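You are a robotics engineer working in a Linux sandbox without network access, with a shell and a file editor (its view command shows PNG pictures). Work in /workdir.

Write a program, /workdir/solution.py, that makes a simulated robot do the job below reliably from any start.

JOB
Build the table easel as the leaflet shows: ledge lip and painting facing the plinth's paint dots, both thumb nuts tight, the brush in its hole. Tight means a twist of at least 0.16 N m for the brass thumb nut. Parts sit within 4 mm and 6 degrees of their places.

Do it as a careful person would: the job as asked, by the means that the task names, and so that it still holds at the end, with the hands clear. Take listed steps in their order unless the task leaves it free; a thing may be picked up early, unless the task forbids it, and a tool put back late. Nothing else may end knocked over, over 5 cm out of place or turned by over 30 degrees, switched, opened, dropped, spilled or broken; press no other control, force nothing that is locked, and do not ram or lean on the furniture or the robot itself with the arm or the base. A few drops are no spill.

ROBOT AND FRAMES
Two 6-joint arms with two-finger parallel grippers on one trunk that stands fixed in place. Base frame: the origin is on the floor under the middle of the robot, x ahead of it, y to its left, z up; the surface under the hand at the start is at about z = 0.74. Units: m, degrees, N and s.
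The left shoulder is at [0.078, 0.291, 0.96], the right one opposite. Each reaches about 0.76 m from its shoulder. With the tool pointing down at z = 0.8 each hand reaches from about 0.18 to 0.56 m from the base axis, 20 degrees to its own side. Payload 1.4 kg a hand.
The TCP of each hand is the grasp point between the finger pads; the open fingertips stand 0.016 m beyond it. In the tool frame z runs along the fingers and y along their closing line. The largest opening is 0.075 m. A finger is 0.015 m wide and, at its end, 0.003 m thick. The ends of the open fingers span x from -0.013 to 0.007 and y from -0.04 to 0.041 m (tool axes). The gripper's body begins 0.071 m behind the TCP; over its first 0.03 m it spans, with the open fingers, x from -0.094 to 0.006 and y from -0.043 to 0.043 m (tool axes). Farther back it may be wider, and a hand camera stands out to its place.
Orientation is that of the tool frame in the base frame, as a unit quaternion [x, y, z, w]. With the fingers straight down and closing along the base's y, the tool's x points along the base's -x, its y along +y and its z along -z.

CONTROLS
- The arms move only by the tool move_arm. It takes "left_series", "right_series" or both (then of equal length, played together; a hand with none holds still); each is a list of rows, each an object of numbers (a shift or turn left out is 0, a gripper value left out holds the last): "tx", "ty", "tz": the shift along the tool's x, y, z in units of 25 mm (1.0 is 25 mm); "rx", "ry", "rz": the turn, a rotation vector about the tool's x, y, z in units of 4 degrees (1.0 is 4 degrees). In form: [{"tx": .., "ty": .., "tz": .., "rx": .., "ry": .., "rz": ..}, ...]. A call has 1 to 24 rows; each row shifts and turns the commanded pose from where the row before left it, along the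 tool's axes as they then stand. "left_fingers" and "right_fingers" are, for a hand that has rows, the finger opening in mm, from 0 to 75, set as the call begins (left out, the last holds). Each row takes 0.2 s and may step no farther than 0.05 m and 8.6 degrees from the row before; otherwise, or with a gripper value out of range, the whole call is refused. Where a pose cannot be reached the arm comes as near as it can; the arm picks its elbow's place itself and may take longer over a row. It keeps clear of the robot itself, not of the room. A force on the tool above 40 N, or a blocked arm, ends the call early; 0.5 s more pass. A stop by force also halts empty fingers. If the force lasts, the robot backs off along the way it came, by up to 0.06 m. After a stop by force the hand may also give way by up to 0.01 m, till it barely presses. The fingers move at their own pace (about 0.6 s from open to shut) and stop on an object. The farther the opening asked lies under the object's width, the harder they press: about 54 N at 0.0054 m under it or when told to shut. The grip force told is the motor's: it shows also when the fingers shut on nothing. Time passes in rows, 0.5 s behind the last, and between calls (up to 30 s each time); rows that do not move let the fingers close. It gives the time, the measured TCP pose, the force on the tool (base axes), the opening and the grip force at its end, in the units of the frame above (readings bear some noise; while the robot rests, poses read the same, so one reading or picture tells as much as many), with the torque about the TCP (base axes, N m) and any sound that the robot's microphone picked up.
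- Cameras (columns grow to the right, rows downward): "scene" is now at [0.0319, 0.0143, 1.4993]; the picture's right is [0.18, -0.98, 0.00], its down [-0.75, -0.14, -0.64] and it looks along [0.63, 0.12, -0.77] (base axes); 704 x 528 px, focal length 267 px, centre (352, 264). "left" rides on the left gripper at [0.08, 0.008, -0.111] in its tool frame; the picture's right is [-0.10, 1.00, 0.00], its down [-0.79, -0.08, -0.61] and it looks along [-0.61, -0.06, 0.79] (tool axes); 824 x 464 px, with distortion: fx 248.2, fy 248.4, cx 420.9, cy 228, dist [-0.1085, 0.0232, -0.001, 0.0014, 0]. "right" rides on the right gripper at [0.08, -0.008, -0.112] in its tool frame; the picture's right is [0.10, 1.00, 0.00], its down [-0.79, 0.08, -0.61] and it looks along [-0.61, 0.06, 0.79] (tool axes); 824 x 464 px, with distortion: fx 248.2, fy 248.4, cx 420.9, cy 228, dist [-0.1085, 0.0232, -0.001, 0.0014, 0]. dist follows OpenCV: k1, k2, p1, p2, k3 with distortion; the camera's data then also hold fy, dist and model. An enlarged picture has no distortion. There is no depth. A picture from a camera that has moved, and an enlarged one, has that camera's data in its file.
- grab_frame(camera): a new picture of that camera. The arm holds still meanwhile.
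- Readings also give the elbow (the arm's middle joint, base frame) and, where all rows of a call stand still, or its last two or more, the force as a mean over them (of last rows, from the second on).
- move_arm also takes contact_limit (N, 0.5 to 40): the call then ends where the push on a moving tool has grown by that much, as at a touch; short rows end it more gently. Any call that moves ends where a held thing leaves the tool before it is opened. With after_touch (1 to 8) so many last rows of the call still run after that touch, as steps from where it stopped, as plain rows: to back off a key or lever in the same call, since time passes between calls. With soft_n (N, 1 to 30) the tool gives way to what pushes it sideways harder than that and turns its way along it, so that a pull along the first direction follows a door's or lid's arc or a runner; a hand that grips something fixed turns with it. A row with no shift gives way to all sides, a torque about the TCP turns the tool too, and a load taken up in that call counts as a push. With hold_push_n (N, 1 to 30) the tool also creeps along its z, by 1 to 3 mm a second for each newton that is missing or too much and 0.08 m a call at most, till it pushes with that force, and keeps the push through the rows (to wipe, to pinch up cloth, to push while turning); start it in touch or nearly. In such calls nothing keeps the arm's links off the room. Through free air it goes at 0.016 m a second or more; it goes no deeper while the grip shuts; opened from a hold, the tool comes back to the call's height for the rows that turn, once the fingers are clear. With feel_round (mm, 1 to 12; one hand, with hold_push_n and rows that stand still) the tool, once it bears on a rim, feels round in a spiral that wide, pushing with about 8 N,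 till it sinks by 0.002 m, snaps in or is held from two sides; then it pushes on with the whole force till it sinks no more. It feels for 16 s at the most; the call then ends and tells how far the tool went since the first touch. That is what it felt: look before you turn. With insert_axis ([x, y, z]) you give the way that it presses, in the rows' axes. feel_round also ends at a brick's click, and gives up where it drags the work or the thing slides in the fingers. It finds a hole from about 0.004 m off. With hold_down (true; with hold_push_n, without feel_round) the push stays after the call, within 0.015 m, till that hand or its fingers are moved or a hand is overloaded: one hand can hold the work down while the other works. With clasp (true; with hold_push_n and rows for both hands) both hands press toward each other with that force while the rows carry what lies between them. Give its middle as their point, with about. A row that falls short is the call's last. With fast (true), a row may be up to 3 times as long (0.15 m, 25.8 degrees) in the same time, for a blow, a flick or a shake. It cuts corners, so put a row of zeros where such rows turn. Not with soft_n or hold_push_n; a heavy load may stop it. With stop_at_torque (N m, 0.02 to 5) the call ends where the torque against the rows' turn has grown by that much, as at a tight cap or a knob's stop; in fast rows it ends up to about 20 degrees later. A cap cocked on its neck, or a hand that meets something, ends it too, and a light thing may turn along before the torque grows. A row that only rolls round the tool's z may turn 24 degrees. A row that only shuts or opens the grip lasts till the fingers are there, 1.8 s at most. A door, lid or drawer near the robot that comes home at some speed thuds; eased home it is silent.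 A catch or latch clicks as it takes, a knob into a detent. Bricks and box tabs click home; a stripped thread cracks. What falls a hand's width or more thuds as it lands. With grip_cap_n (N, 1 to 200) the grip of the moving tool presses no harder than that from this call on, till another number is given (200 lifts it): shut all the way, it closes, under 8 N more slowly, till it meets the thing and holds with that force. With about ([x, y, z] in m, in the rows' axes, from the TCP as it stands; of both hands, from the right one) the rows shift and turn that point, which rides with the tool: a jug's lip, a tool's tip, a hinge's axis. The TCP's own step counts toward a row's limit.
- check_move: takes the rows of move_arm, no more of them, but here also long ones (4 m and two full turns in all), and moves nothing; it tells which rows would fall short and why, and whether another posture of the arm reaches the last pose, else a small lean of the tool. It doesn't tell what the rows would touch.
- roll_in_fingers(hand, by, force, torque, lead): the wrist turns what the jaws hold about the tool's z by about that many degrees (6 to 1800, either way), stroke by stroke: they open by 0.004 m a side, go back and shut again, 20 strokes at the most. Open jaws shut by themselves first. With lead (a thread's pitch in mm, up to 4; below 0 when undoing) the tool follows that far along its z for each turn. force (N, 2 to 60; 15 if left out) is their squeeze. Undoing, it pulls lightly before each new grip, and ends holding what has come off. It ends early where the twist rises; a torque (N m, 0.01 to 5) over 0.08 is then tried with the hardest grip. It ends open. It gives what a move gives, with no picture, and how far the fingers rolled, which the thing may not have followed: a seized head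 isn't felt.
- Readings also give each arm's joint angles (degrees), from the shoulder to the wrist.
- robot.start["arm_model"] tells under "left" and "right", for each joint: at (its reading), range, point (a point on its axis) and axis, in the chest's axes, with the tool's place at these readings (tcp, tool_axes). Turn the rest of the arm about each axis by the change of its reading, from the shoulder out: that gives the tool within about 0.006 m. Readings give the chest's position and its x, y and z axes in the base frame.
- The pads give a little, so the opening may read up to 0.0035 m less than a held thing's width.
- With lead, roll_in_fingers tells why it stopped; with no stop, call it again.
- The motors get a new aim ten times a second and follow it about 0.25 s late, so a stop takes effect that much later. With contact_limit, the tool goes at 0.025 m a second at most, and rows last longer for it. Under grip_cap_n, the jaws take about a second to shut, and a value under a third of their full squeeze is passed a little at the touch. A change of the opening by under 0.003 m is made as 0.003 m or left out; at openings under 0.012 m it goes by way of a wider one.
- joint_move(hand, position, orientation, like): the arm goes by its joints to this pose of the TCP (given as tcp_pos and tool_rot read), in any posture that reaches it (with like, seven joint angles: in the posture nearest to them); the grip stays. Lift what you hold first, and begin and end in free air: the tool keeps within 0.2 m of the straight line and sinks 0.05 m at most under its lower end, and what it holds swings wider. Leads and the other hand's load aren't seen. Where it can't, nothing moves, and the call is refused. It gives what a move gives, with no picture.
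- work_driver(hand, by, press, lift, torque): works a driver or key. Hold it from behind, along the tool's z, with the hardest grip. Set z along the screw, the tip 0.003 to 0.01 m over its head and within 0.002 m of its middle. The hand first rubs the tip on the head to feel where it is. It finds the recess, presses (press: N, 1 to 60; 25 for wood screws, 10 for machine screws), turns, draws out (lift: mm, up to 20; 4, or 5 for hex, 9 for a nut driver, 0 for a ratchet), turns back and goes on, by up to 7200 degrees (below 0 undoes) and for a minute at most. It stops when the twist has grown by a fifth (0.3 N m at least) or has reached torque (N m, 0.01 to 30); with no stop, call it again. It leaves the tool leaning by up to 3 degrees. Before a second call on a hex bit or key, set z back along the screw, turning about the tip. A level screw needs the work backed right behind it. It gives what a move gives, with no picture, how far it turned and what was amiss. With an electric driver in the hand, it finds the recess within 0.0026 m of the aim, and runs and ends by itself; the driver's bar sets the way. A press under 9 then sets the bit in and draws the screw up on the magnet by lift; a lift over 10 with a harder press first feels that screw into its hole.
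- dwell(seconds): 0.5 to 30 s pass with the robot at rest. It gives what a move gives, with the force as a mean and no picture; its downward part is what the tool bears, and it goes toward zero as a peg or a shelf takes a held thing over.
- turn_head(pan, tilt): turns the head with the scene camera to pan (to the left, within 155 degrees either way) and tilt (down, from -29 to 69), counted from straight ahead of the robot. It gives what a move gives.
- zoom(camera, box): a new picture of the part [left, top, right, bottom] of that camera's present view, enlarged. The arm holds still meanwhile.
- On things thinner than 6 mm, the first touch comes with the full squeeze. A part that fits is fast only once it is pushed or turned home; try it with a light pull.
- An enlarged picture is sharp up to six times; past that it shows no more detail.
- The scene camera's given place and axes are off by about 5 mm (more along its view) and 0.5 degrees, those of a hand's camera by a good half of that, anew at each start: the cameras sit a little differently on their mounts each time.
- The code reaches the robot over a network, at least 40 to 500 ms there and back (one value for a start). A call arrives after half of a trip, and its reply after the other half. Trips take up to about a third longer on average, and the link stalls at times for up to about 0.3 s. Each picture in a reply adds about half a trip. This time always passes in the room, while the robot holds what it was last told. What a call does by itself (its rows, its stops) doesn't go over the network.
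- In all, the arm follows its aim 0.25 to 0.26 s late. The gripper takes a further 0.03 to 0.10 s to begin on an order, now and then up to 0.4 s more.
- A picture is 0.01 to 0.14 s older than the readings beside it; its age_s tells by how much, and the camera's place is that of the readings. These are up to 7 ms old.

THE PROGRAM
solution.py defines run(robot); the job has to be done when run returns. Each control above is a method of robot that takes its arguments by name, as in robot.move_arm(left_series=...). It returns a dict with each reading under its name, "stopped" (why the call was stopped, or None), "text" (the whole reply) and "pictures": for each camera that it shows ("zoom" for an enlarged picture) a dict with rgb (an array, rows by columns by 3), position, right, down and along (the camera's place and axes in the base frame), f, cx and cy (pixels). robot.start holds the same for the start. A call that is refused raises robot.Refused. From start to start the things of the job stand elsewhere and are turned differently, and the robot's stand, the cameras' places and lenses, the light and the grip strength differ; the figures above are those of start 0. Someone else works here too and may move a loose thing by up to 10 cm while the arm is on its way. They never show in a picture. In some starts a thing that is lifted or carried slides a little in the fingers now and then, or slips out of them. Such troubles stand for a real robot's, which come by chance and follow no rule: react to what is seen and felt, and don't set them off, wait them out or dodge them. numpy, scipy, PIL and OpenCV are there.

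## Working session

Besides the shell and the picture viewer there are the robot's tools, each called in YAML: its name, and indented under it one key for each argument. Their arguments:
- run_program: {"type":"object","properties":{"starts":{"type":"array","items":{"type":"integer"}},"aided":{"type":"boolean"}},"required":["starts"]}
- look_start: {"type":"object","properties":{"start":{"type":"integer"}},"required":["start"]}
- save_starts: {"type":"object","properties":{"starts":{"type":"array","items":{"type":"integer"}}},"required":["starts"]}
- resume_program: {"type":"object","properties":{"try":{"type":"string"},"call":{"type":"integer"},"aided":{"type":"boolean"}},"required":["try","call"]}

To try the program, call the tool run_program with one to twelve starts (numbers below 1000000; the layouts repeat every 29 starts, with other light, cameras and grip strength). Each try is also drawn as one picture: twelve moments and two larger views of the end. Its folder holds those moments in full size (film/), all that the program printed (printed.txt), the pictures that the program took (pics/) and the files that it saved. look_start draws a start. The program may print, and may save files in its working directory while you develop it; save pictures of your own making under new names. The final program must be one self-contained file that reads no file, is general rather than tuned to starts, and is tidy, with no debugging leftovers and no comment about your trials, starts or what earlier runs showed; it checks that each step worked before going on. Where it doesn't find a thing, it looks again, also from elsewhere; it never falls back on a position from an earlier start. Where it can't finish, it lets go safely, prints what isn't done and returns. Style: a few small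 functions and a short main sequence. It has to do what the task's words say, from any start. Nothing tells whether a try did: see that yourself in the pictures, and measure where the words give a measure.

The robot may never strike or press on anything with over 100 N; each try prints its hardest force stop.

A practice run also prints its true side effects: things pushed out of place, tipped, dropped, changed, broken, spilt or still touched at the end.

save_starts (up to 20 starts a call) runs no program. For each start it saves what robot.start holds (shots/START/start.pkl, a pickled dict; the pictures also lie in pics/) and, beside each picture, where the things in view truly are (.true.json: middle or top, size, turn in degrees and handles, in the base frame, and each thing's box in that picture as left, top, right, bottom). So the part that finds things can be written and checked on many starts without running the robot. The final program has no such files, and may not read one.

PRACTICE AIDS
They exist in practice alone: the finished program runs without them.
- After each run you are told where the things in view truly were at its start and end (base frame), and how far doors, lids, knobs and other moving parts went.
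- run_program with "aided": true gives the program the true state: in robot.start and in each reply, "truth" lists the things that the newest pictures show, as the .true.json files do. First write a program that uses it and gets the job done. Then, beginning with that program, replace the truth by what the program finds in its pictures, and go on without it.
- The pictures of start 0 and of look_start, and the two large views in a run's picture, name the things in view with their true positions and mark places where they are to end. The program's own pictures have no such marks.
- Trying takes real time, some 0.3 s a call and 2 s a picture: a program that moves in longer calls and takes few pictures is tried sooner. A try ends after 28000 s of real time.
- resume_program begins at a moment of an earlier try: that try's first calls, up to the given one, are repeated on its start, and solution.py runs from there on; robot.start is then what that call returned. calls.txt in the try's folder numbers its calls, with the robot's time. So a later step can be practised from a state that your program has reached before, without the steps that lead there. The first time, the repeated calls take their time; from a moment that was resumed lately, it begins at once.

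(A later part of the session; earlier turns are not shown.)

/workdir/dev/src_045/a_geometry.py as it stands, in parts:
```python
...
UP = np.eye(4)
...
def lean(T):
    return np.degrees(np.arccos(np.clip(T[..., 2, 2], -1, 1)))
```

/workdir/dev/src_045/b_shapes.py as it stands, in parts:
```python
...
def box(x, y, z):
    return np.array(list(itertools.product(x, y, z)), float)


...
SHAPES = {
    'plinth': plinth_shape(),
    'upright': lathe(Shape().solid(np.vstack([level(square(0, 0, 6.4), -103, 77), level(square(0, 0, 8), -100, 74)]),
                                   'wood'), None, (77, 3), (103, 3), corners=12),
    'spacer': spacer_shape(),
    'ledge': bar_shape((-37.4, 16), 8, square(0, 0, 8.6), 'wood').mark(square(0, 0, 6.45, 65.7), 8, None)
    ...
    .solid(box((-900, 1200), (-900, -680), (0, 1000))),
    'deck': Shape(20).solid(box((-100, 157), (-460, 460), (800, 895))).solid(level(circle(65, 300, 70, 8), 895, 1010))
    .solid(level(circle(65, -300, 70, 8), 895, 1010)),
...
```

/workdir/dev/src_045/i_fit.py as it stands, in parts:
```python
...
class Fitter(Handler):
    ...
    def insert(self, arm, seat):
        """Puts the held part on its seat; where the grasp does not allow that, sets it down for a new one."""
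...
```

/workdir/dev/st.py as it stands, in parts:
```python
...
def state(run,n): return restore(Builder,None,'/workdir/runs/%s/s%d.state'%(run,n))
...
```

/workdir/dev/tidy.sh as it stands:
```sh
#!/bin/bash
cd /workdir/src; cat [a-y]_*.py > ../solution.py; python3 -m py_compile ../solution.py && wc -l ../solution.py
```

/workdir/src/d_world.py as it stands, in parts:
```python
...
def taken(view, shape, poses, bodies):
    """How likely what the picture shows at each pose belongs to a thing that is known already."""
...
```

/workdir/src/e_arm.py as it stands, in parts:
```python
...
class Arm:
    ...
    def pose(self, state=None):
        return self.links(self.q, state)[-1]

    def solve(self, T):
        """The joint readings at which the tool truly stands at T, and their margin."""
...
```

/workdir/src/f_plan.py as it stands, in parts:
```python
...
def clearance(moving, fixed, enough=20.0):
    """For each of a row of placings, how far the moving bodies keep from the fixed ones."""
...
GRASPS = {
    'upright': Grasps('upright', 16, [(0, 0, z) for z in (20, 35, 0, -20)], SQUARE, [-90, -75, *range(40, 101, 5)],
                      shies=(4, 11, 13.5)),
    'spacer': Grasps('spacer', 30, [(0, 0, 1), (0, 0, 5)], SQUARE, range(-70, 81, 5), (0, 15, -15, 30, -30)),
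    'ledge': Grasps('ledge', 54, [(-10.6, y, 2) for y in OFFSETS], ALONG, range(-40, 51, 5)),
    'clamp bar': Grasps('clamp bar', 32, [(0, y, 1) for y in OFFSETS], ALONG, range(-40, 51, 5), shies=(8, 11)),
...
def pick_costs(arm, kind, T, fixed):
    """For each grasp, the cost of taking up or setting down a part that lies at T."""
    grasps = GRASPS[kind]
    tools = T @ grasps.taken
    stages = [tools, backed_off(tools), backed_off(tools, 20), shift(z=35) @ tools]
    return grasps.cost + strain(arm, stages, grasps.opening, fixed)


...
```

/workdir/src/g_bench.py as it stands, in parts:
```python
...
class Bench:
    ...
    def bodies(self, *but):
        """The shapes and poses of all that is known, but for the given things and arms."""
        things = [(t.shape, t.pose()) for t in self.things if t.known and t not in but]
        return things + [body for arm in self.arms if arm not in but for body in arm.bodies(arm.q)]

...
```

```bash
cd /workdir; grep -l "robot's body" runs/*/log.txt | head -20; grep -h "robot's body" runs/04[3-7]*/log.txt | cut -c1-330 | sort | uniq -c | sort -rn | head -20
```

```text
runs/008_start6/log.txt
runs/029_start1/log.txt
runs/029_start3/log.txt
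runs/033_start19/log.txt
runs/038_start61/log.txt
runs/038_start66/log.txt
runs/039_start70/log.txt
runs/039_start73/log.txt
runs/042_start118/log.txt
runs/042_start124/log.txt
runs/043_start159/log.txt
runs/046_start184/log.txt
      1 [280 494s]    REPLY move_arm None {'left hand out of reach, approached as far as the arm can': "row 2 (row 2: the arm would meet the robot's body; short by 0.015 m and 0.0 degrees)"} [('left', [23.5, 12.4, 0.0, 141.3, 39.2, 82.9, 30.2], [1.5, -1.2, -1.6])]
      1 [257 456s]    REPLY move_arm None {'left hand out of reach, approached as far as the arm can': "row 16 (row 16: the arm would meet the robot's body; short by 0.003 m and 3.0 degrees)", 'the left forearm leant on something, up to 30 N': ''} [('left', [47.9, 15.6, 0.0, 133.3, 41.9, 92.5, -46.9], [0.3, 0.2, 1.2])]
      1 [251 395s]    REPLY move_arm None {'left hand out of reach, approached as far as the arm can': "row 1 (row 1: the arm would meet the robot's body; short by 0.006 m and 1.0 degrees)"} [('left', [58.1, 32.9, 0.0, 106.5, 43.2, 71.9, -104.5], [1.9, -1.2, -0.2])]
      1 [249 394s]    REPLY move_arm None {'left hand out of reach, approached as far as the arm can': "row 3 (row 3: the arm would meet the robot's body; short by 0.003 m and 0.0 degrees)"} [('left', [58.1, 32.9, 0.0, 106.4, 43.3, 71.9, -104.5], [-0.7, 1.6, 0.7])]
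      1 [244 387s]    REPLY move_arm None {'left hand out of reach, approached as far as the arm can': "row 2 (row 2: the arm would meet the robot's body; short by 0.007 m and 0.0 degrees)"} [('left', [57.9, 33.2, 0.0, 106.1, 43.2, 71.9, -104.4], [1.2, 1.0, 0.9])]
      1 [242 386s]    REPLY move_arm None {'left hand out of reach, approached as far as the arm can': "row 4 (row 4: the arm would meet the robot's body; short by 0.004 m and 0.0 degrees)"} [('left', [57.9, 33.1, 0.0, 106.1, 43.2, 71.9, -104.4], [0.8, 0.1, 1.4])]
      1 [237 379s]    REPLY move_arm None {'left hand out of reach, approached as far as the arm can': "row 1 (row 1: the arm would meet the robot's body; short by 0.005 m and 1.0 degrees)"} [('left', [58.0, 32.8, 0.0, 106.6, 42.9, 71.9, -103.9], [0.9, -0.1, 1.4])]
      1 [235 378s]    REPLY move_arm None {'left hand out of reach, approached as far as the arm can': "row 4 (row 4: the arm would meet the robot's body; short by 0.003 m and 0.0 degrees)"} [('left', [58.0, 32.8, 0.0, 106.5, 42.9, 71.9, -104.0], [0.6, 1.7, 0.9])]
      1 [230 371s]    REPLY move_arm None {'left hand out of reach, approached as far as the arm can': "row 1 (row 1: the arm would meet the robot's body; short by 0.005 m and 1.0 degrees)"} [('left', [57.9, 32.7, 0.0, 106.7, 43.0, 71.9, -104.7], [0.5, -0.1, 1.4])]
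      1 [223 363s]    REPLY move_arm None {'left hand out of reach, approached as far as the arm can': "row 1 (row 1: the arm would meet the robot's body; short by 0.004 m and 1.0 degrees)"} [('left', [58.2, 33.4, 0.0, 105.8, 43.5, 72.0, -104.1], [0.5, 0.1, 1.2])]
      1 [221 362s]    REPLY move_arm None {'left hand out of reach, approached as far as the arm can': "row 4 (row 4: the arm would meet the robot's body; short by 0.003 m and 0.0 degrees)"} [('left', [58.2, 33.3, 0.0, 105.7, 43.6, 72.0, -104.1], [0.4, 0.7, 1.6])]
      1 [216 355s]    REPLY move_arm None {'left hand out of reach, approached as far as the arm can': "row 1 (row 1: the arm would meet the robot's body; short by 0.005 m and 1.0 degrees)"} [('left', [58.1, 33.0, 0.0, 106.1, 43.5, 72.2, -104.6], [0.6, 0.8, 1.7])]
      1 [214 354s]    REPLY move_arm None {'left hand out of reach, approached as far as the arm can': "row 4 (row 4: the arm would meet the robot's body; short by 0.003 m and 0.0 degrees)"} [('left', [58.1, 33.0, 0.0, 106.1, 43.5, 72.2, -104.6], [-0.4, 0.5, 0.9])]
      1 [209 348s]    REPLY move_arm None {'left hand out of reach, approached as far as the arm can': "row 1 (row 1: the arm would meet the robot's body; short by 0.003 m and 0.0 degrees)"} [('left', [57.7, 33.0, 0.0, 106.6, 41.9, 71.7, -104.8], [0.9, 0.7, 1.7])]
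```

```bash
cd /workdir; sed -n 185,260p runs/046_start184/log.txt | cut -c1-200; tail -30 runs/046_start184/log.txt | cut -c1-220
```

```text
[193 320s]   press [101.5 0.0 0.0] {} -> [-1.3 -0.7 99.4] [-0.1 -0.1 0.1] [-1.1, 0.6, 0.6]
[194 322s]   press [84.4 0.0 0.0] {} -> [-1.5 -0.9 83.1] [-0.0 -0.0 -0.0] [-0.5, 0.3, 2.0]
[195 324s]   press [68.9 0.0 0.0] {} -> [-2.4 -1.5 67.5] [-0.0 -0.0 -0.0] [-0.2, 0.4, 0.5]
[201 328s]   obs spacer left v89 OK 0.96 [2.8 0.6 1.1 0.1 0.5 -0.1] -> [371.9 -37.9 778.7]
[201 328s]   obs spacer right v90 OK 0.84 [-0.6 -0.4 -0.5 -0.2 -0.3 0.3] -> [371.9 -38.0 778.6]
[201 328s]   obs spacer scene v91 OK 0.83 [-0.6 0.4 -0.5 0.1 0.2 0.0] -> [371.4 -37.7 778.0]
[201 328s]   inspect spacer 3 [0.4 0.6 0.0] [-0.4 -0.0 -0.1]
[201 328s] SEATED spacer [25.5 -84.4 12.0] [-0.6 0.5 0.0 -0.4 -0.0 -0.1]
[201 328s] STEP 7 fit ['spacer', 2] cpu 47
[201 328s]   choose spacer [246.6 -6.3 752.8] 85.0 10.9 left tilt 20 skew 15
[206 345s]   obs spacer left v92 OK 0.88 [0.1 0.2 -0.2 0.2 -0.0 -0.0] -> [246.6 -6.2 752.7]
[208 347s]   obs spacer left v93 OK 0.86 [-0.1 -0.4 -0.3 -0.1 0.1 -0.0] -> [246.6 -6.3 752.5]
[209 348s]    REPLY move_arm None {'left hand out of reach, approached as far as the arm can': "row 1 (row 1: the arm would meet the robot's body; short by 0.003 m and 0.0 degrees)"} [('left', [57.7, 
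[209 348s] TROUBLE the left arm stopped: left hand out of reach, approached as far as the arm can ['line', 'follow', '_t', 'trace', 'send', 'call']
[210 350s]   choose spacer [246.6 -6.3 752.5] 85.0 10.8 left tilt 20 skew 15
[213 353s]   obs spacer left v94 OK 0.90 [-0.2 -0.0 0.1 0.2 0.0 -0.0] -> [246.4 -6.4 752.6]
[214 354s]    REPLY move_arm None {'left hand out of reach, approached as far as the arm can': "row 4 (row 4: the arm would meet the robot's body; short by 0.003 m and 0.0 degrees)"} [('left', [58.1, 
[215 354s]   obs spacer left v95 OK 0.90 [-0.2 0.0 -0.1 -0.0 0.1 -0.1] -> [246.3 -6.3 752.6]
[216 355s]    REPLY move_arm None {'left hand out of reach, approached as far as the arm can': "row 1 (row 1: the arm would meet the robot's body; short by 0.005 m and 1.0 degrees)"} [('left', [58.1, 
[216 355s] TROUBLE the left arm stopped: left hand out of reach, approached as far as the arm can ['line', 'follow', '_t', 'trace', 'send', 'call']
[217 358s]   choose spacer [246.3 -6.3 752.6] 85.0 12.9 left tilt 20 skew 15
[220 361s]   obs spacer left v96 OK 0.88 [0.1 0.1 0.0 0.1 0.0 -0.1] -> [246.5 -6.3 752.6]
[221 362s]    REPLY move_arm None {'left hand out of reach, approached as far as the arm can': "row 4 (row 4: the arm would meet the robot's body; short by 0.003 m and 0.0 degrees)"} [('left', [58.2, 
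[222 362s]   obs spacer left v97 OK 0.86 [-0.0 -0.1 0.2 -0.1 0.0 0.1] -> [246.4 -6.3 752.6]
[223 363s]    REPLY move_arm None {'left hand out of reach, approached as far as the arm can': "row 1 (row 1: the arm would meet the robot's body; short by 0.004 m and 1.0 degrees)"} [('left', [58.2, 
[223 363s] TROUBLE the left arm stopped: left hand out of reach, approached as far as the arm can ['line', 'follow', '_t', 'trace', 'send', 'call']
[224 366s]   choose spacer [246.4 -6.3 752.6] 85.0 14.9 left tilt 20 skew 15
[227 369s]   obs spacer left v98 OK 0.91 [0.3 0.3 -0.1 0.0 0.0 -0.0] -> [246.7 -6.1 752.6]
[229 370s]   obs spacer left v99 OK 0.91 [-0.2 -0.2 0.2 -0.0 -0.0 0.0] -> [246.6 -6.1 752.7]
[230 371s]    REPLY move_arm None {'left hand out of reach, approached as far as the arm can': "row 1 (row 1: the arm would meet the robot's body; short by 0.005 m and 1.0 degrees)"} [('left', [57.9, 
[230 371s] TROUBLE the left arm stopped: left hand out of reach, approached as far as the arm can ['line', 'follow', '_t', 'trace', 'send', 'call']
[231 374s]   choose spacer [246.6 -6.1 752.7] 85.0 16.8 left tilt 20 skew 15
[234 376s]   obs spacer left v100 OK 0.89 [-0.5 -0.2 0.1 -0.0 -0.0 0.1] -> [246.1 -6.3 752.7]
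[235 378s]    REPLY move_arm None {'left hand out of reach, approached as far as the arm can': "row 4 (row 4: the arm would meet the robot's body; short by 0.003 m and 0.0 degrees)"} [('left', [58.0, 
[236 378s]   obs spacer left v101 OK 0.91 [0.2 0.3 -0.2 0.1 0.0 0.0] -> [246.3 -6.2 752.6]
[237 379s]    REPLY move_arm None {'left hand out of reach, approached as far as the arm can': "row 1 (row 1: the arm would meet the robot's body; short by 0.005 m and 1.0 degrees)"} [('left', [58.0, 
[237 379s] TROUBLE the left arm stopped: left hand out of reach, approached as far as the arm can ['line', 'follow', '_t', 'trace', 'send', 'call']
[238 382s]   choose spacer [246.3 -6.2 752.6] 85.0 18.9 left tilt 20 skew 15
[241 384s]   obs spacer left v102 OK 0.90 [0.1 -0.1 0.1 0.0 0.0 -0.0] -> [246.3 -6.4 752.6]
[242 386s]    REPLY move_arm None {'left hand out of reach, approached as far as the arm can': "row 4 (row 4: the arm would meet the robot's body; short by 0.004 m and 0.0 degrees)"} [('left', [57.9, 
[243 386s]   obs spacer left v103 OK 0.88 [0.2 -0.2 0.2 -0.1 -0.0 -0.1] -> [246.3 -6.4 752.7]
[244 387s]    REPLY move_arm None {'left hand out of reach, approached as far as the arm can': "row 2 (row 2: the arm would meet the robot's body; short by 0.007 m and 0.0 degrees)"} [('left', [57.9, 
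[244 387s] TROUBLE the left arm stopped: left hand out of reach, approached as far as the arm can ['line', 'follow', '_t', 'trace', 'send', 'call']
[245 390s]   choose spacer [246.3 -6.4 752.7] 85.0 20.9 left tilt 20 skew 15
[248 392s]   obs spacer left v104 OK 0.91 [0.6 -0.3 0.4 -0.0 -0.1 0.0] -> [246.5 -6.6 752.7]
[249 394s]    REPLY move_arm None {'left hand out of reach, approached as far as the arm can': "row 3 (row 3: the arm would meet the robot's body; short by 0.003 m and 0.0 degrees)"} [('left', [58.1, 
[250 394s]   obs spacer left v105 OK 0.92 [-0.3 0.3 -0.3 0.0 0.1 -0.1] -> [246.5 -6.5 752.7]
[251 395s]    REPLY move_arm None {'left hand out of reach, approached as far as the arm can': "row 1 (row 1: the arm would meet the robot's body; short by 0.006 m and 1.0 degrees)"} [('left', [58.1, 
[251 395s] TROUBLE the left arm stopped: left hand out of reach, approached as far as the arm can ['line', 'follow', '_t', 'trace', 'send', 'call']
[251 395s] TROUBLE the left arm stopped: left hand out of reach, approached as far as the arm can ['<module>', 'run', 'main', 'run', 'attempt']
[251 395s] STEP 8 recover [] cpu 54
[252 397s] STEP 9 clear_away [] cpu 54
[254 406s] END cpu 54
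[222 362s]   obs spacer left v97 OK 0.86 [-0.0 -0.1 0.2 -0.1 0.0 0.1] -> [246.4 -6.3 752.6]
[223 363s]    REPLY move_arm None {'left hand out of reach, approached as far as the arm can': "row 1 (row 1: the arm would meet the robot's body; short by 0.004 m and 1.0 degrees)"} [('left', [58.2, 33.4, 0.0, 105.8, 43
[223 363s] TROUBLE the left arm stopped: left hand out of reach, approached as far as the arm can ['line', 'follow', '_t', 'trace', 'send', 'call']
[224 366s]   choose spacer [246.4 -6.3 752.6] 85.0 14.9 left tilt 20 skew 15
[227 369s]   obs spacer left v98 OK 0.91 [0.3 0.3 -0.1 0.0 0.0 -0.0] -> [246.7 -6.1 752.6]
[229 370s]   obs spacer left v99 OK 0.91 [-0.2 -0.2 0.2 -0.0 -0.0 0.0] -> [246.6 -6.1 752.7]
[230 371s]    REPLY move_arm None {'left hand out of reach, approached as far as the arm can': "row 1 (row 1: the arm would meet the robot's body; short by 0.005 m and 1.0 degrees)"} [('left', [57.9, 32.7, 0.0, 106.7, 43
[230 371s] TROUBLE the left arm stopped: left hand out of reach, approached as far as the arm can ['line', 'follow', '_t', 'trace', 'send', 'call']
[231 374s]   choose spacer [246.6 -6.1 752.7] 85.0 16.8 left tilt 20 skew 15
[234 376s]   obs spacer left v100 OK 0.89 [-0.5 -0.2 0.1 -0.0 -0.0 0.1] -> [246.1 -6.3 752.7]
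[235 378s]    REPLY move_arm None {'left hand out of reach, approached as far as the arm can': "row 4 (row 4: the arm would meet the robot's body; short by 0.003 m and 0.0 degrees)"} [('left', [58.0, 32.8, 0.0, 106.5, 42
[236 378s]   obs spacer left v101 OK 0.91 [0.2 0.3 -0.2 0.1 0.0 0.0] -> [246.3 -6.2 752.6]
[237 379s]    REPLY move_arm None {'left hand out of reach, approached as far as the arm can': "row 1 (row 1: the arm would meet the robot's body; short by 0.005 m and 1.0 degrees)"} [('left', [58.0, 32.8, 0.0, 106.6, 42
[237 379s] TROUBLE the left arm stopped: left hand out of reach, approached as far as the arm can ['line', 'follow', '_t', 'trace', 'send', 'call']
[238 382s]   choose spacer [246.3 -6.2 752.6] 85.0 18.9 left tilt 20 skew 15
[241 384s]   obs spacer left v102 OK 0.90 [0.1 -0.1 0.1 0.0 0.0 -0.0] -> [246.3 -6.4 752.6]
[242 386s]    REPLY move_arm None {'left hand out of reach, approached as far as the arm can': "row 4 (row 4: the arm would meet the robot's body; short by 0.004 m and 0.0 degrees)"} [('left', [57.9, 33.1, 0.0, 106.1, 43
[243 386s]   obs spacer left v103 OK 0.88 [0.2 -0.2 0.2 -0.1 -0.0 -0.1] -> [246.3 -6.4 752.7]
[244 387s]    REPLY move_arm None {'left hand out of reach, approached as far as the arm can': "row 2 (row 2: the arm would meet the robot's body; short by 0.007 m and 0.0 degrees)"} [('left', [57.9, 33.2, 0.0, 106.1, 43
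[244 387s] TROUBLE the left arm stopped: left hand out of reach, approached as far as the arm can ['line', 'follow', '_t', 'trace', 'send', 'call']
[245 390s]   choose spacer [246.3 -6.4 752.7] 85.0 20.9 left tilt 20 skew 15
[248 392s]   obs spacer left v104 OK 0.91 [0.6 -0.3 0.4 -0.0 -0.1 0.0] -> [246.5 -6.6 752.7]
[249 394s]    REPLY move_arm None {'left hand out of reach, approached as far as the arm can': "row 3 (row 3: the arm would meet the robot's body; short by 0.003 m and 0.0 degrees)"} [('left', [58.1, 32.9, 0.0, 106.4, 43
[250 394s]   obs spacer left v105 OK 0.92 [-0.3 0.3 -0.3 0.0 0.1 -0.1] -> [246.5 -6.5 752.7]
[251 395s]    REPLY move_arm None {'left hand out of reach, approached as far as the arm can': "row 1 (row 1: the arm would meet the robot's body; short by 0.006 m and 1.0 degrees)"} [('left', [58.1, 32.9, 0.0, 106.5, 43
[251 395s] TROUBLE the left arm stopped: left hand out of reach, approached as far as the arm can ['line', 'follow', '_t', 'trace', 'send', 'call']
[251 395s] TROUBLE the left arm stopped: left hand out of reach, approached as far as the arm can ['<module>', 'run', 'main', 'run', 'attempt']
[251 395s] STEP 8 recover [] cpu 54
[252 397s] STEP 9 clear_away [] cpu 54
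[254 406s] END cpu 54
```

```bash
cd /workdir; cat dev/st.py; ls runs/046_start184 | head -40; cat dev/p1.py | head -40; cat dev/off.py
```

```text
# helpers: load src + restore a state offline
import sys,os,glob,pickle
sys.path.insert(0,'/workdir/dev')
os.chdir('/tmp')
exec(''.join(open(f).read() for f in sorted(glob.glob('/workdir/src/*.py'))))
def moves(run):
    out=[];f=open('/workdir/runs/'+run+'/moves.pkl','rb')
    try:
        while 1: out.append(pickle.load(f))
    except EOFError: return out
def fits(run):
    out=[];f=open('/workdir/runs/'+run+'/fits.pkl','rb')
    try:
        while 1: out.append(pickle.load(f))
    except EOFError: return out
def state(run,n): return restore(Builder,None,'/workdir/runs/%s/s%d.state'%(run,n))
def name(shape): return next((k for k,v in SHAPES.items() if v is shape),'link%d'%LINKS.index(shape) if shape in LINKS else 'hand')
calls.txt
film
film.png
fits.pkl
log.txt
moves.pkl
pics
printed.txt
s1.state
s2.state
s3.state
s4.state
s5.state
s6.state
s7.state
s8.state
s9.state
solution.py
v001.jpg
v002.jpg
v003.jpg
v004.jpg
v005.jpg
v006.jpg
v007.jpg
v008.jpg
v009.jpg
v010.jpg
v011.jpg
v012.jpg
v013.jpg
v014.jpg
v015.jpg
v016.jpg
v017.jpg
v018.jpg
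v019.jpg
v020.jpg
v021.jpg
v022.jpg
from off import *
class R: pass
def layout(s):
    S=pickle.load(open(f'../shots/{s}/start.pkl','rb'));ts=[]
    for f in glob.glob(f'../shots/{s}/pics/*.true.json'):
        d=json.load(open(f));ts+=d if isinstance(d,list) else d['things']
    tr=[]
    for t in truth(ts):
        if not any(t[0]==u[0] and norm(t[1][:3,3]-u[1][:3,3])<3 for u in tr): tr.append(t)
    W=[[k,T] for k,T,t in tr]
    g=lambda k:[T for a,T in W if a==k]
    if not g('plinth'): W.append(['plinth',shift(425,95,766)])
    for w in W:
        if w[0]=='upright': w[1]=shift(*w[1][:3,3])@turn('z',yaw(g('upright board')[0]) if g('upright board') else 0)@turn('x',90)
    P=g('plinth')[0]
    W+=[['room',shift(P[0,3],P[1,3],740)],['deck',np.eye(4)]]
    if not g('leaflet'): W.append(['leaflet',shift(P[0,3]+310,P[1,3],740)])
    return S,W
STEPS=[('upright',shift(25,85,80),40),('upright',shift(25,-85,80),40),('spacer',shift(25,85,12),190),('spacer',shift(25,-85,12),190),('ledge',shift(25,0,32),166),('canvas',shift(25,0,84),20),('clamp bar',shift(25,0,136),62),('rail',shift(25,0,166),30),('nut',shift(25,85,178.5),20),('nut',shift(25,-85,178.5),20),('brush',shift(-45,-85,44.5),35)]
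SYM={'upright':range(0,360,90),'spacer':range(0,360,90),'clamp bar':(0,180),'rail':(0,180),'nut':range(0,360,30),'brush':range(0,360,30)}
if __name__=='__main__':
  X=float(sys.argv[1])
  for s in map(int,sys.argv[2:]):
    S,W=layout(s);belief.__init__();r=R();r.start=S;arms=[Arm(r,h) for h in('left','right')]
    pl=[w for w in W if w[0]=='plinth'][0];line='%d (%d %d)'%(s,*pl[1][:2,3]);pl[1]=shift(min(X,pl[1][0,3]),pl[1][1,3],766);t0=time.time()
    loose=[w for w in W if w[0] in GRASPS]
    for k,G,above in STEPS:
        c=[w for w in loose if w[0]==k]
        if not c: line+=' | %s -'%k[:3];W.append([k,pl[1]@G]);continue
        w=max(c,key=lambda w:w[1][1,3]-w[1][0,3]*.3);loose=[v for v in loose if v is not w]
        fixed=[(SHAPES[a],T) for a,T in W if T is not w[1]];best=(np.inf,);pk=pc=''
        for a in arms:
            c1=pick_costs(a,k,w[1],fixed)
            if np.isfinite(c1).any(): pk+=a.name[0]
            for y in SYM.get(k,[0]):
                c2,low=place_costs(a,k,pl[1]@G@turn('z',y),above,fixed,np.isfinite(c1))
                i=np.argmin(c1+c2)
                if (c1+c2)[i]<best[0]: best=((c1+c2)[i],a.name[0],low[i],GRASPS[k].taken[i])
        if np.isfinite(best[0]): line+=' | %s %s%.1f'%(k[:3],best[1],best[0])+(' h%.0f'%best[2] if best[2] else '')
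        else:
from util import *
import time
for f in sorted(glob.glob('/workdir/src/[a-y]_*.py')): exec(compile(open(f).read(),f,'exec'))
def campose(p): return pose(np.array(p['position'])*1000,Rotation.from_matrix(np.array([p['right'],p['down'],p['along']]).T))
KIND={'assembly leaflet':'leaflet','easel plinth':'plinth','easel upright':'upright','square spacer':'spacer','easel ledge':'ledge','painted canvas':'canvas','grooved clamp bar':'clamp bar','top rail':'rail','brass thumb nut':'nut','chubby brush':'brush','ledge board':'bar board','upright board':'upright board'}
def truth(ts):
    out=[]
    for t in ts:
        k=KIND.get(t['name'])
        if not k: continue
        c=np.array(t['centre'])*1000;T=shift(*c)@turn('z',t['yaw']+90)
        if k=='plinth': T=T@shift(z=13)
        if k=='ledge': T=T@shift(11,0,-2)
        if 'board' in k: T[2,3]=740;T=T@(shift(131) if 'bar' in k else shift(120,-60))
        if k=='upright': T=T@turn('x',90)
        out.append((k,T,t))
    return out
def draw(im,view,shape,T,col=(255,0,255),s=1):
    e=shape.edges[showing(shape.edges,T)];e=e[~shape.hides(inv(T)[:3,3],e[:,0],-.3)]
    for x,y in (view.pixels(apply(T,e[:,0]))+.5)*s-.5:
        if abs(x)+abs(y)<9999: cv2.circle(im,(int(x*16),int(y*16)),10,col,-1,cv2.LINE_AA,4)
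def sight(view,shape):
    def f(T,pts,own=True):
        ok=view.holds(view.pixels(apply(T,pts)))
        return ok&~shape.hides(inv(T)[:3,3],pts,-.3) if own else ok
    return f
```

```bash
cd /workdir/dev; export OMP_NUM_THREADS=1 OPENBLAS_NUM_THREADS=1; cat > k1.py <<'E'
from st import *
j=state('046_start184',7)
t=[t for t in j.parts if t.kind=='spacer' and t.seat is None][0]
print(t.pose()[:3,3], lean(t.pose()))
fixed=j.bodies(t,*j.arms);g=GRASPS['spacer']
for arm in j.arms:
    c=pick_costs(arm,'spacer',t.pose(),fixed)
    print(arm.name,np.isfinite(c).sum())
    for i in np.argsort(c)[:min(25,np.isfinite(c).sum())]:
        T=t.pose()@g.taken[i];q,r=arm.solve(T)
        d=clearance(arm.bodies(q[None],g.opening),[(SHAPES['deck'],UP)],60.)[0]
        print('  %.1f undercut %.1f skew %d deck %.1f'%(c[i],g.undercut[i],g.skew[i],d),T[:3,2].round(2),q.round(0))
E
python3 k1.py
```

```text
[246.6 -6.3 752.8] 0.1958325488332247
left 11
  3.0 undercut 0.0 skew 15 deck 8.9 [-0.3 -0.1 -0.9] [59.0 36.0 108.0 37.0 72.0 -104.0]
  3.2 undercut 0.0 skew 15 deck 8.9 [-0.3 -0.1 -0.9] [59.0 35.0 108.0 38.0 72.0 -104.0]
  3.4 undercut 0.0 skew 15 deck 17.0 [-0.4 -0.1 -0.9] [56.0 37.0 106.0 40.0 67.0 -107.0]
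  3.7 undercut 0.0 skew 15 deck 17.0 [-0.4 -0.1 -0.9] [56.0 37.0 106.0 41.0 67.0 -107.0]
  4.7 undercut 0.0 skew 15 deck 25.5 [-0.5 -0.2 -0.9] [54.0 40.0 104.0 44.0 63.0 -110.0]
  4.7 undercut 0.0 skew 15 deck 25.5 [-0.5 -0.2 -0.9] [54.0 39.0 103.0 44.0 63.0 -110.0]
  6.3 undercut 0.0 skew 15 deck 1.3 [-0.2 -0.1 -1.0] [61.0 35.0 110.0 35.0 76.0 -101.0]
  6.6 undercut 0.0 skew 15 deck 1.3 [-0.2 -0.1 -1.0] [61.0 34.0 110.0 35.0 76.0 -101.0]
  6.7 undercut 0.0 skew 30 deck 9.7 [-0.4 -0.2 -0.9] [56.0 34.0 111.0 32.0 66.0 -91.0]
  8.7 undercut 0.0 skew 30 deck 2.5 [-0.3 -0.2 -0.9] [58.0 33.0 111.0 31.0 71.0 -88.0]
  9.1 undercut 0.0 skew 30 deck 2.4 [-0.3 -0.2 -0.9] [58.0 34.0 111.0 30.0 71.0 -88.0]
right 0
```

```bash
cd /workdir; cp -r src dev/src_047; python3 - <<'E'
import sys
sys.path.insert(0,'/workdir/dev'); from ed import *
sub('b_shapes.py',"box((-100, 157), (-460, 460), (800, 895))","box((-100, 165), (-460, 460), (800, 895))")
E
cd dev; export OMP_NUM_THREADS=1 OPENBLAS_NUM_THREADS=1; python3 k1.py; (timeout 540 python3 mock.py 10 4 19 20 27 1 3 6 8 12 15 > /tmp/ma.txt 2>&1 &  timeout 540 python3 mock.py 0 2 5 7 9 11 13 14 16 17 18 > /tmp/mb.txt 2>&1; wait); cat /tmp/ma.txt /tmp/mb.txt | cut -c1-330
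```

```text
[246.6 -6.3 752.8] 0.1958325488332247
left 7
  3.5 undercut 0.0 skew 15 deck 9.0 [-0.4 -0.1 -0.9] [56.0 37.0 106.0 40.0 67.0 -107.0]
  3.8 undercut 0.0 skew 15 deck 9.0 [-0.4 -0.1 -0.9] [56.0 37.0 106.0 41.0 67.0 -107.0]
  4.7 undercut 0.0 skew 15 deck 17.5 [-0.5 -0.2 -0.9] [54.0 40.0 104.0 44.0 63.0 -110.0]
  4.7 undercut 0.0 skew 15 deck 17.5 [-0.5 -0.2 -0.9] [54.0 39.0 103.0 44.0 63.0 -110.0]
  6.5 undercut 0.0 skew 15 deck 0.9 [-0.3 -0.1 -0.9] [59.0 36.0 108.0 37.0 72.0 -104.0]
  6.7 undercut 0.0 skew 15 deck 0.9 [-0.3 -0.1 -0.9] [59.0 35.0 108.0 38.0 72.0 -104.0]
  9.6 undercut 0.0 skew 30 deck 1.7 [-0.4 -0.2 -0.9] [56.0 34.0 111.0 32.0 66.0 -91.0]
right 0
The easel is built.
10 [425.  95.]  up:R0.8 up:R0.8 sp:L2.2 sp:L4.2 le:L3.0 ca:L0.2 cl:L0.2 ra:L0.1 nu:R0.5 [l 13 142] nu:L1.7 [l 13 165] br:R0.3 | 710s cpu 51
The easel is built.
4 [425. 145.]  up:R0.8 up:R0.8 sp:L2.4 sp:L5.2 le:L3.4 ca:L0.5 cl:L0.1 ra:L0.1 nu:L0.3 [l 13 165] nu:R0.7 [l 13 165] br:R0.3 | 732s cpu 57
The easel is built.
19 [375.  45.]  up:R0.8 up:R1.9 sp:R3.1 sp:L3.4 le:Linf down(516,90) le:L3.4 ca:L0.2 cl:L0.2 ra:L0.2 nu:R1.3 [r 13 150] nu:R1.6 [l 13 165] br:R0.3 | 731s cpu 45
The easel is built.
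20 [375. 145.]  up:R1.4 up:R3.2 sp:L2.5 sp:R4.2 le:L3.6 ca:L0.3 cl:L0.1 ra:L0.1 nu:R0.5 [l 13 165] nu:L1.3 [l 13 165] br:R0.3 | 697s cpu 51
The easel is built.
27 [375.  45.]  up:R0.8 up:R1.3 sp:L2.1 sp:R2.9 le:Linf down(549,542) le:L4.5 ca:L0.2 cl:L0.2 ra:L0.2 nu:R0.5 [r 13 150] nu:L0.5 [l 13 165] br:R0.3 | 745s cpu 55
The easel is built.
1 [475.  -5.]  sp:L0.0 down(290,144) up:R0.8 up:R0.8 sp:R1.9 sp:L3.9 le:L2.3 ca:L3.4 cl:L0.2 ra:L0.2 nu:R0.4 [r 13 165] nu:R1.5 [l 13 165] br:R0.3 | 747s cpu 52
The easel is built.
3 [475.  -5.]  sp:L0.0 down(336,194) up:R0.8 up:R0.8 sp:L2.5 sp:R3.5 le:L2.3 ca:L3.5 cl:L0.2 ra:L0.2 nu:R0.7 [r 13 165] nu:R2.6 [l 13 165] br:R0.3 | 739s cpu 49
The easel is built.
6 [425.  95.]  up:R0.8 up:R1.5 sp:L5.2 sp:R5.2 le:L3.6 ca:L0.3 cl:L0.2 ra:L0.1 nu:L1.3 [l 13 165] nu:R2.9 [l 13 142] br:R0.3 | 714s cpu 43
The easel is built.
8 [475.  -5.]  up:R0.8 up:R0.8 sp:R1.9 sp:R9.2 le:L2.3 ca:L4.4 cl:L0.2 ra:L0.2 nu:R0.9 [r 13 165] nu:R1.7 [l 13 165] br:R0.3 | 732s cpu 42
The easel is built.
12 [425.  95.]  up:R0.9 up:R2.6 sp:R5.8 sp:L6.0 le:L2.6 ca:L0.3 cl:L0.2 ra:L0.1 nu:L0.4 [l 13 165] nu:R0.5 [l 13 142] br:R0.3 | 713s cpu 45
The easel is built.
0 [475. 145.]  sp:L0.0 down(323,-70) nu:L0.2 down(307,-6) up:R0.8 up:R1.0 sp:R5.2 sp:L5.3 le:L2.9 ca:Linf down(484,149) ca:L0.2 cl:L0.1 ra:L0.1 nu:L0.2 [l 13 165] nu:R0.5 [l 13 165] br:R0.3 | 785s cpu 76
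The easel is built.
2 [425.  95.]  up:R0.8 up:R4.2 sp:L3.9 sp:R5.2 le:L5.1 ca:L0.5 cl:L0.2 ra:L0.1 nu:R0.5 [l 13 142] nu:Linf fetch(-70,0) <the nut was out of reach> ?nut nu:R1.7 [l 13 165] br:R0.3 | 740s cpu 47
The easel is built.
5 [475.  -5.]  up:R0.8 up:R0.9 sp:R1.9 sp:R5.2 le:L2.3 ca:L3.7 cl:L0.2 ra:L0.2 nu:L1.3 [r 13 165] nu:R1.5 [l 13 165] br:R0.3 | 706s cpu 41
The easel is built.
7 [525.  95.]  sp:L0.0 down(378,288) up:R0.8 up:R0.8 sp:L2.6 sp:R5.2 le:L8.4 ca:Linf down(482,100) ca:L0.5 cl:L0.2 ra:L0.1 nu:R1.5 [l 13 142] nu:Linf br:R3.2 down(383,-415) nu:R1.7 [l 13 165] br:R4.2 | 794s cpu 54
The easel is built.
9 [375. 145.]  up:R1.8 up:R3.2 sp:R5.2 sp:L7.5 le:L4.0 ca:L0.3 cl:L0.1 ra:L0.1 nu:R0.6 [l 13 165] nu:R3.4 [l 13 165] br:R0.3 | 710s cpu 53
The easel is built.
11 [375. 195.]  up:R0.8 up:R2.2 sp:L2.3 sp:L3.9 le:L3.1 ca:L0.3 cl:L0.1 ra:L0.1 nu:R1.6 [l 13 165] nu:L1.7 [l 13 165] br:R0.3 | 695s cpu 49
The easel is built.
13 [525.  45.]  up:R0.8 up:R1.2 sp:R3.8 sp:R5.2 le:L2.1 ca:Linf down(490,57) ca:L0.9 cl:L0.2 ra:L0.2 nu:R0.8 [l 13 165] nu:R1.3 [r 13 165] br:R0.4 | 754s cpu 44
The easel is built.
14 [425.  45.]  sp:R0.0 down(433,-151) nu:L0.2 down(241,127) up:R0.8 up:R2.0 sp:R3.6 sp:L4.9 le:L2.2 ca:L0.3 cl:L1.4 ra:L0.2 nu:L0.2 [l 13 165] nu:R1.5 [r 13 165] br:R0.3 | 788s cpu 57
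The easel is built.
16 [475.  45.]  up:R0.8 up:R0.8 sp:R3.3 sp:L3.9 le:L4.1 ca:L1.5 cl:L0.2 ra:L0.2 nu:L0.3 [l 13 165] nu:R1.3 [r 13 165] br:R0.3 | 701s cpu 51
```

```bash
cd /workdir/dev; export OMP_NUM_THREADS=1 OPENBLAS_NUM_THREADS=1; (timeout 540 python3 mock.py 15 17 18 21 22 > /tmp/ma.txt 2>&1 &  timeout 540 python3 mock.py 23 24 25 26 28 > /tmp/mb.txt 2>&1; wait); cat /tmp/ma.txt /tmp/mb.txt | cut -c1-330; cd ..; dev/tidy.sh
```

```text
The easel is built.
15 [475.  45.]  up:R0.8 up:R1.2 sp:L2.5 sp:R2.4 le:L2.1 ca:L3.6 cl:L0.2 ra:L0.2 nu:R0.6 [r 13 165] nu:R1.7 [l 13 165] br:R0.3 | 727s cpu 49
The easel is built.
17 [375.  -5.]  up:R0.8 up:R1.1 sp:R2.3 sp:R5.2 le:R11.2 down(541,500) le:L4.8 ca:L0.2 cl:L0.3 ra:L0.2 nu:R0.4 [r 13 165] nu:R0.7 [l 13 165] br:R0.3 | 720s cpu 55
The easel is built.
18 [375.  95.]  up:R0.8 up:R4.8 sp:L4.8 sp:L4.2 le:L10.4 ca:L0.2 cl:L0.2 ra:L0.2 nu:R0.5 [l 13 127] nu:L0.8 [l 13 165] br:R0.3 | 705s cpu 54
The easel is built.
21 [475.  -5.]  sp:L0.0 down(350,446) nu:L0.2 down(425,452) up:R0.8 up:R0.8 sp:L2.1 sp:R2.7 le:L2.3 ca:L2.7 cl:L0.2 ra:L0.2 nu:L0.2 [l 13 165] nu:R1.8 [r 13 165] br:R0.3 | 768s cpu 59
The easel is built.
22 [375.  95.]  up:R0.8 up:R2.7 sp:L2.7 sp:R6.0 le:L9.1 ca:L0.3 cl:L0.5 ra:L0.2 nu:R0.5 [l 13 127] nu:L0.5 [l 13 165] br:R0.3 | 701s cpu 59
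The easel is built.
23 [475.  95.]  up:R0.8 up:R0.8 sp:R4.2 sp:L5.2 le:L3.3 ca:L2.3 cl:L0.2 ra:L0.1 nu:R1.6 [l 13 142] nu:Linf fetch(-64,-26) <the nut was out of reach> ?nut nu:R1.7 [l 13 165] br:R0.3 | 728s cpu 44
The easel is built.
24 [375.  95.]  up:R0.9 up:R2.7 sp:L3.1 sp:R4.2 le:L8.5 ca:L0.2 cl:L0.2 ra:L0.2 nu:R0.5 [l 13 127] nu:R1.7 [l 13 165] br:R0.3 | 687s cpu 49
The easel is built.
25 [475.  95.]  sp:R0.0 down(488,-108) nu:R0.2 down(324,-110) up:R0.8 up:R0.8 sp:L4.0 sp:R5.2 le:L8.5 ca:L4.1 cl:L0.2 ra:L0.1 nu:L0.2 [l 13 165] nu:R1.3 [l 13 142] br:R0.3 | 760s cpu 58
The easel is built.
26 [525.  45.]  sp:R0.0 down(559,-188) up:R0.8 up:R1.8 sp:R3.1 sp:R4.2 le:L2.1 ca:Linf down(487,58) ca:L2.5 cl:L0.2 ra:L0.2 nu:R0.6 [r 13 165] nu:Linf br:R3.2 down(479,31) nu:R1.8 [l 13 165] br:R4.2 | 817s cpu 92
The easel is built.
28 [475.  -5.]  up:R0.8 up:R0.8 sp:R2.2 sp:R5.2 le:L2.3 ca:L3.1 cl:L0.2 ra:L0.2 nu:R0.4 [r 13 165] nu:R0.6 [l 13 165] br:R0.3 | 710s cpu 47
1929 ../solution.py
```

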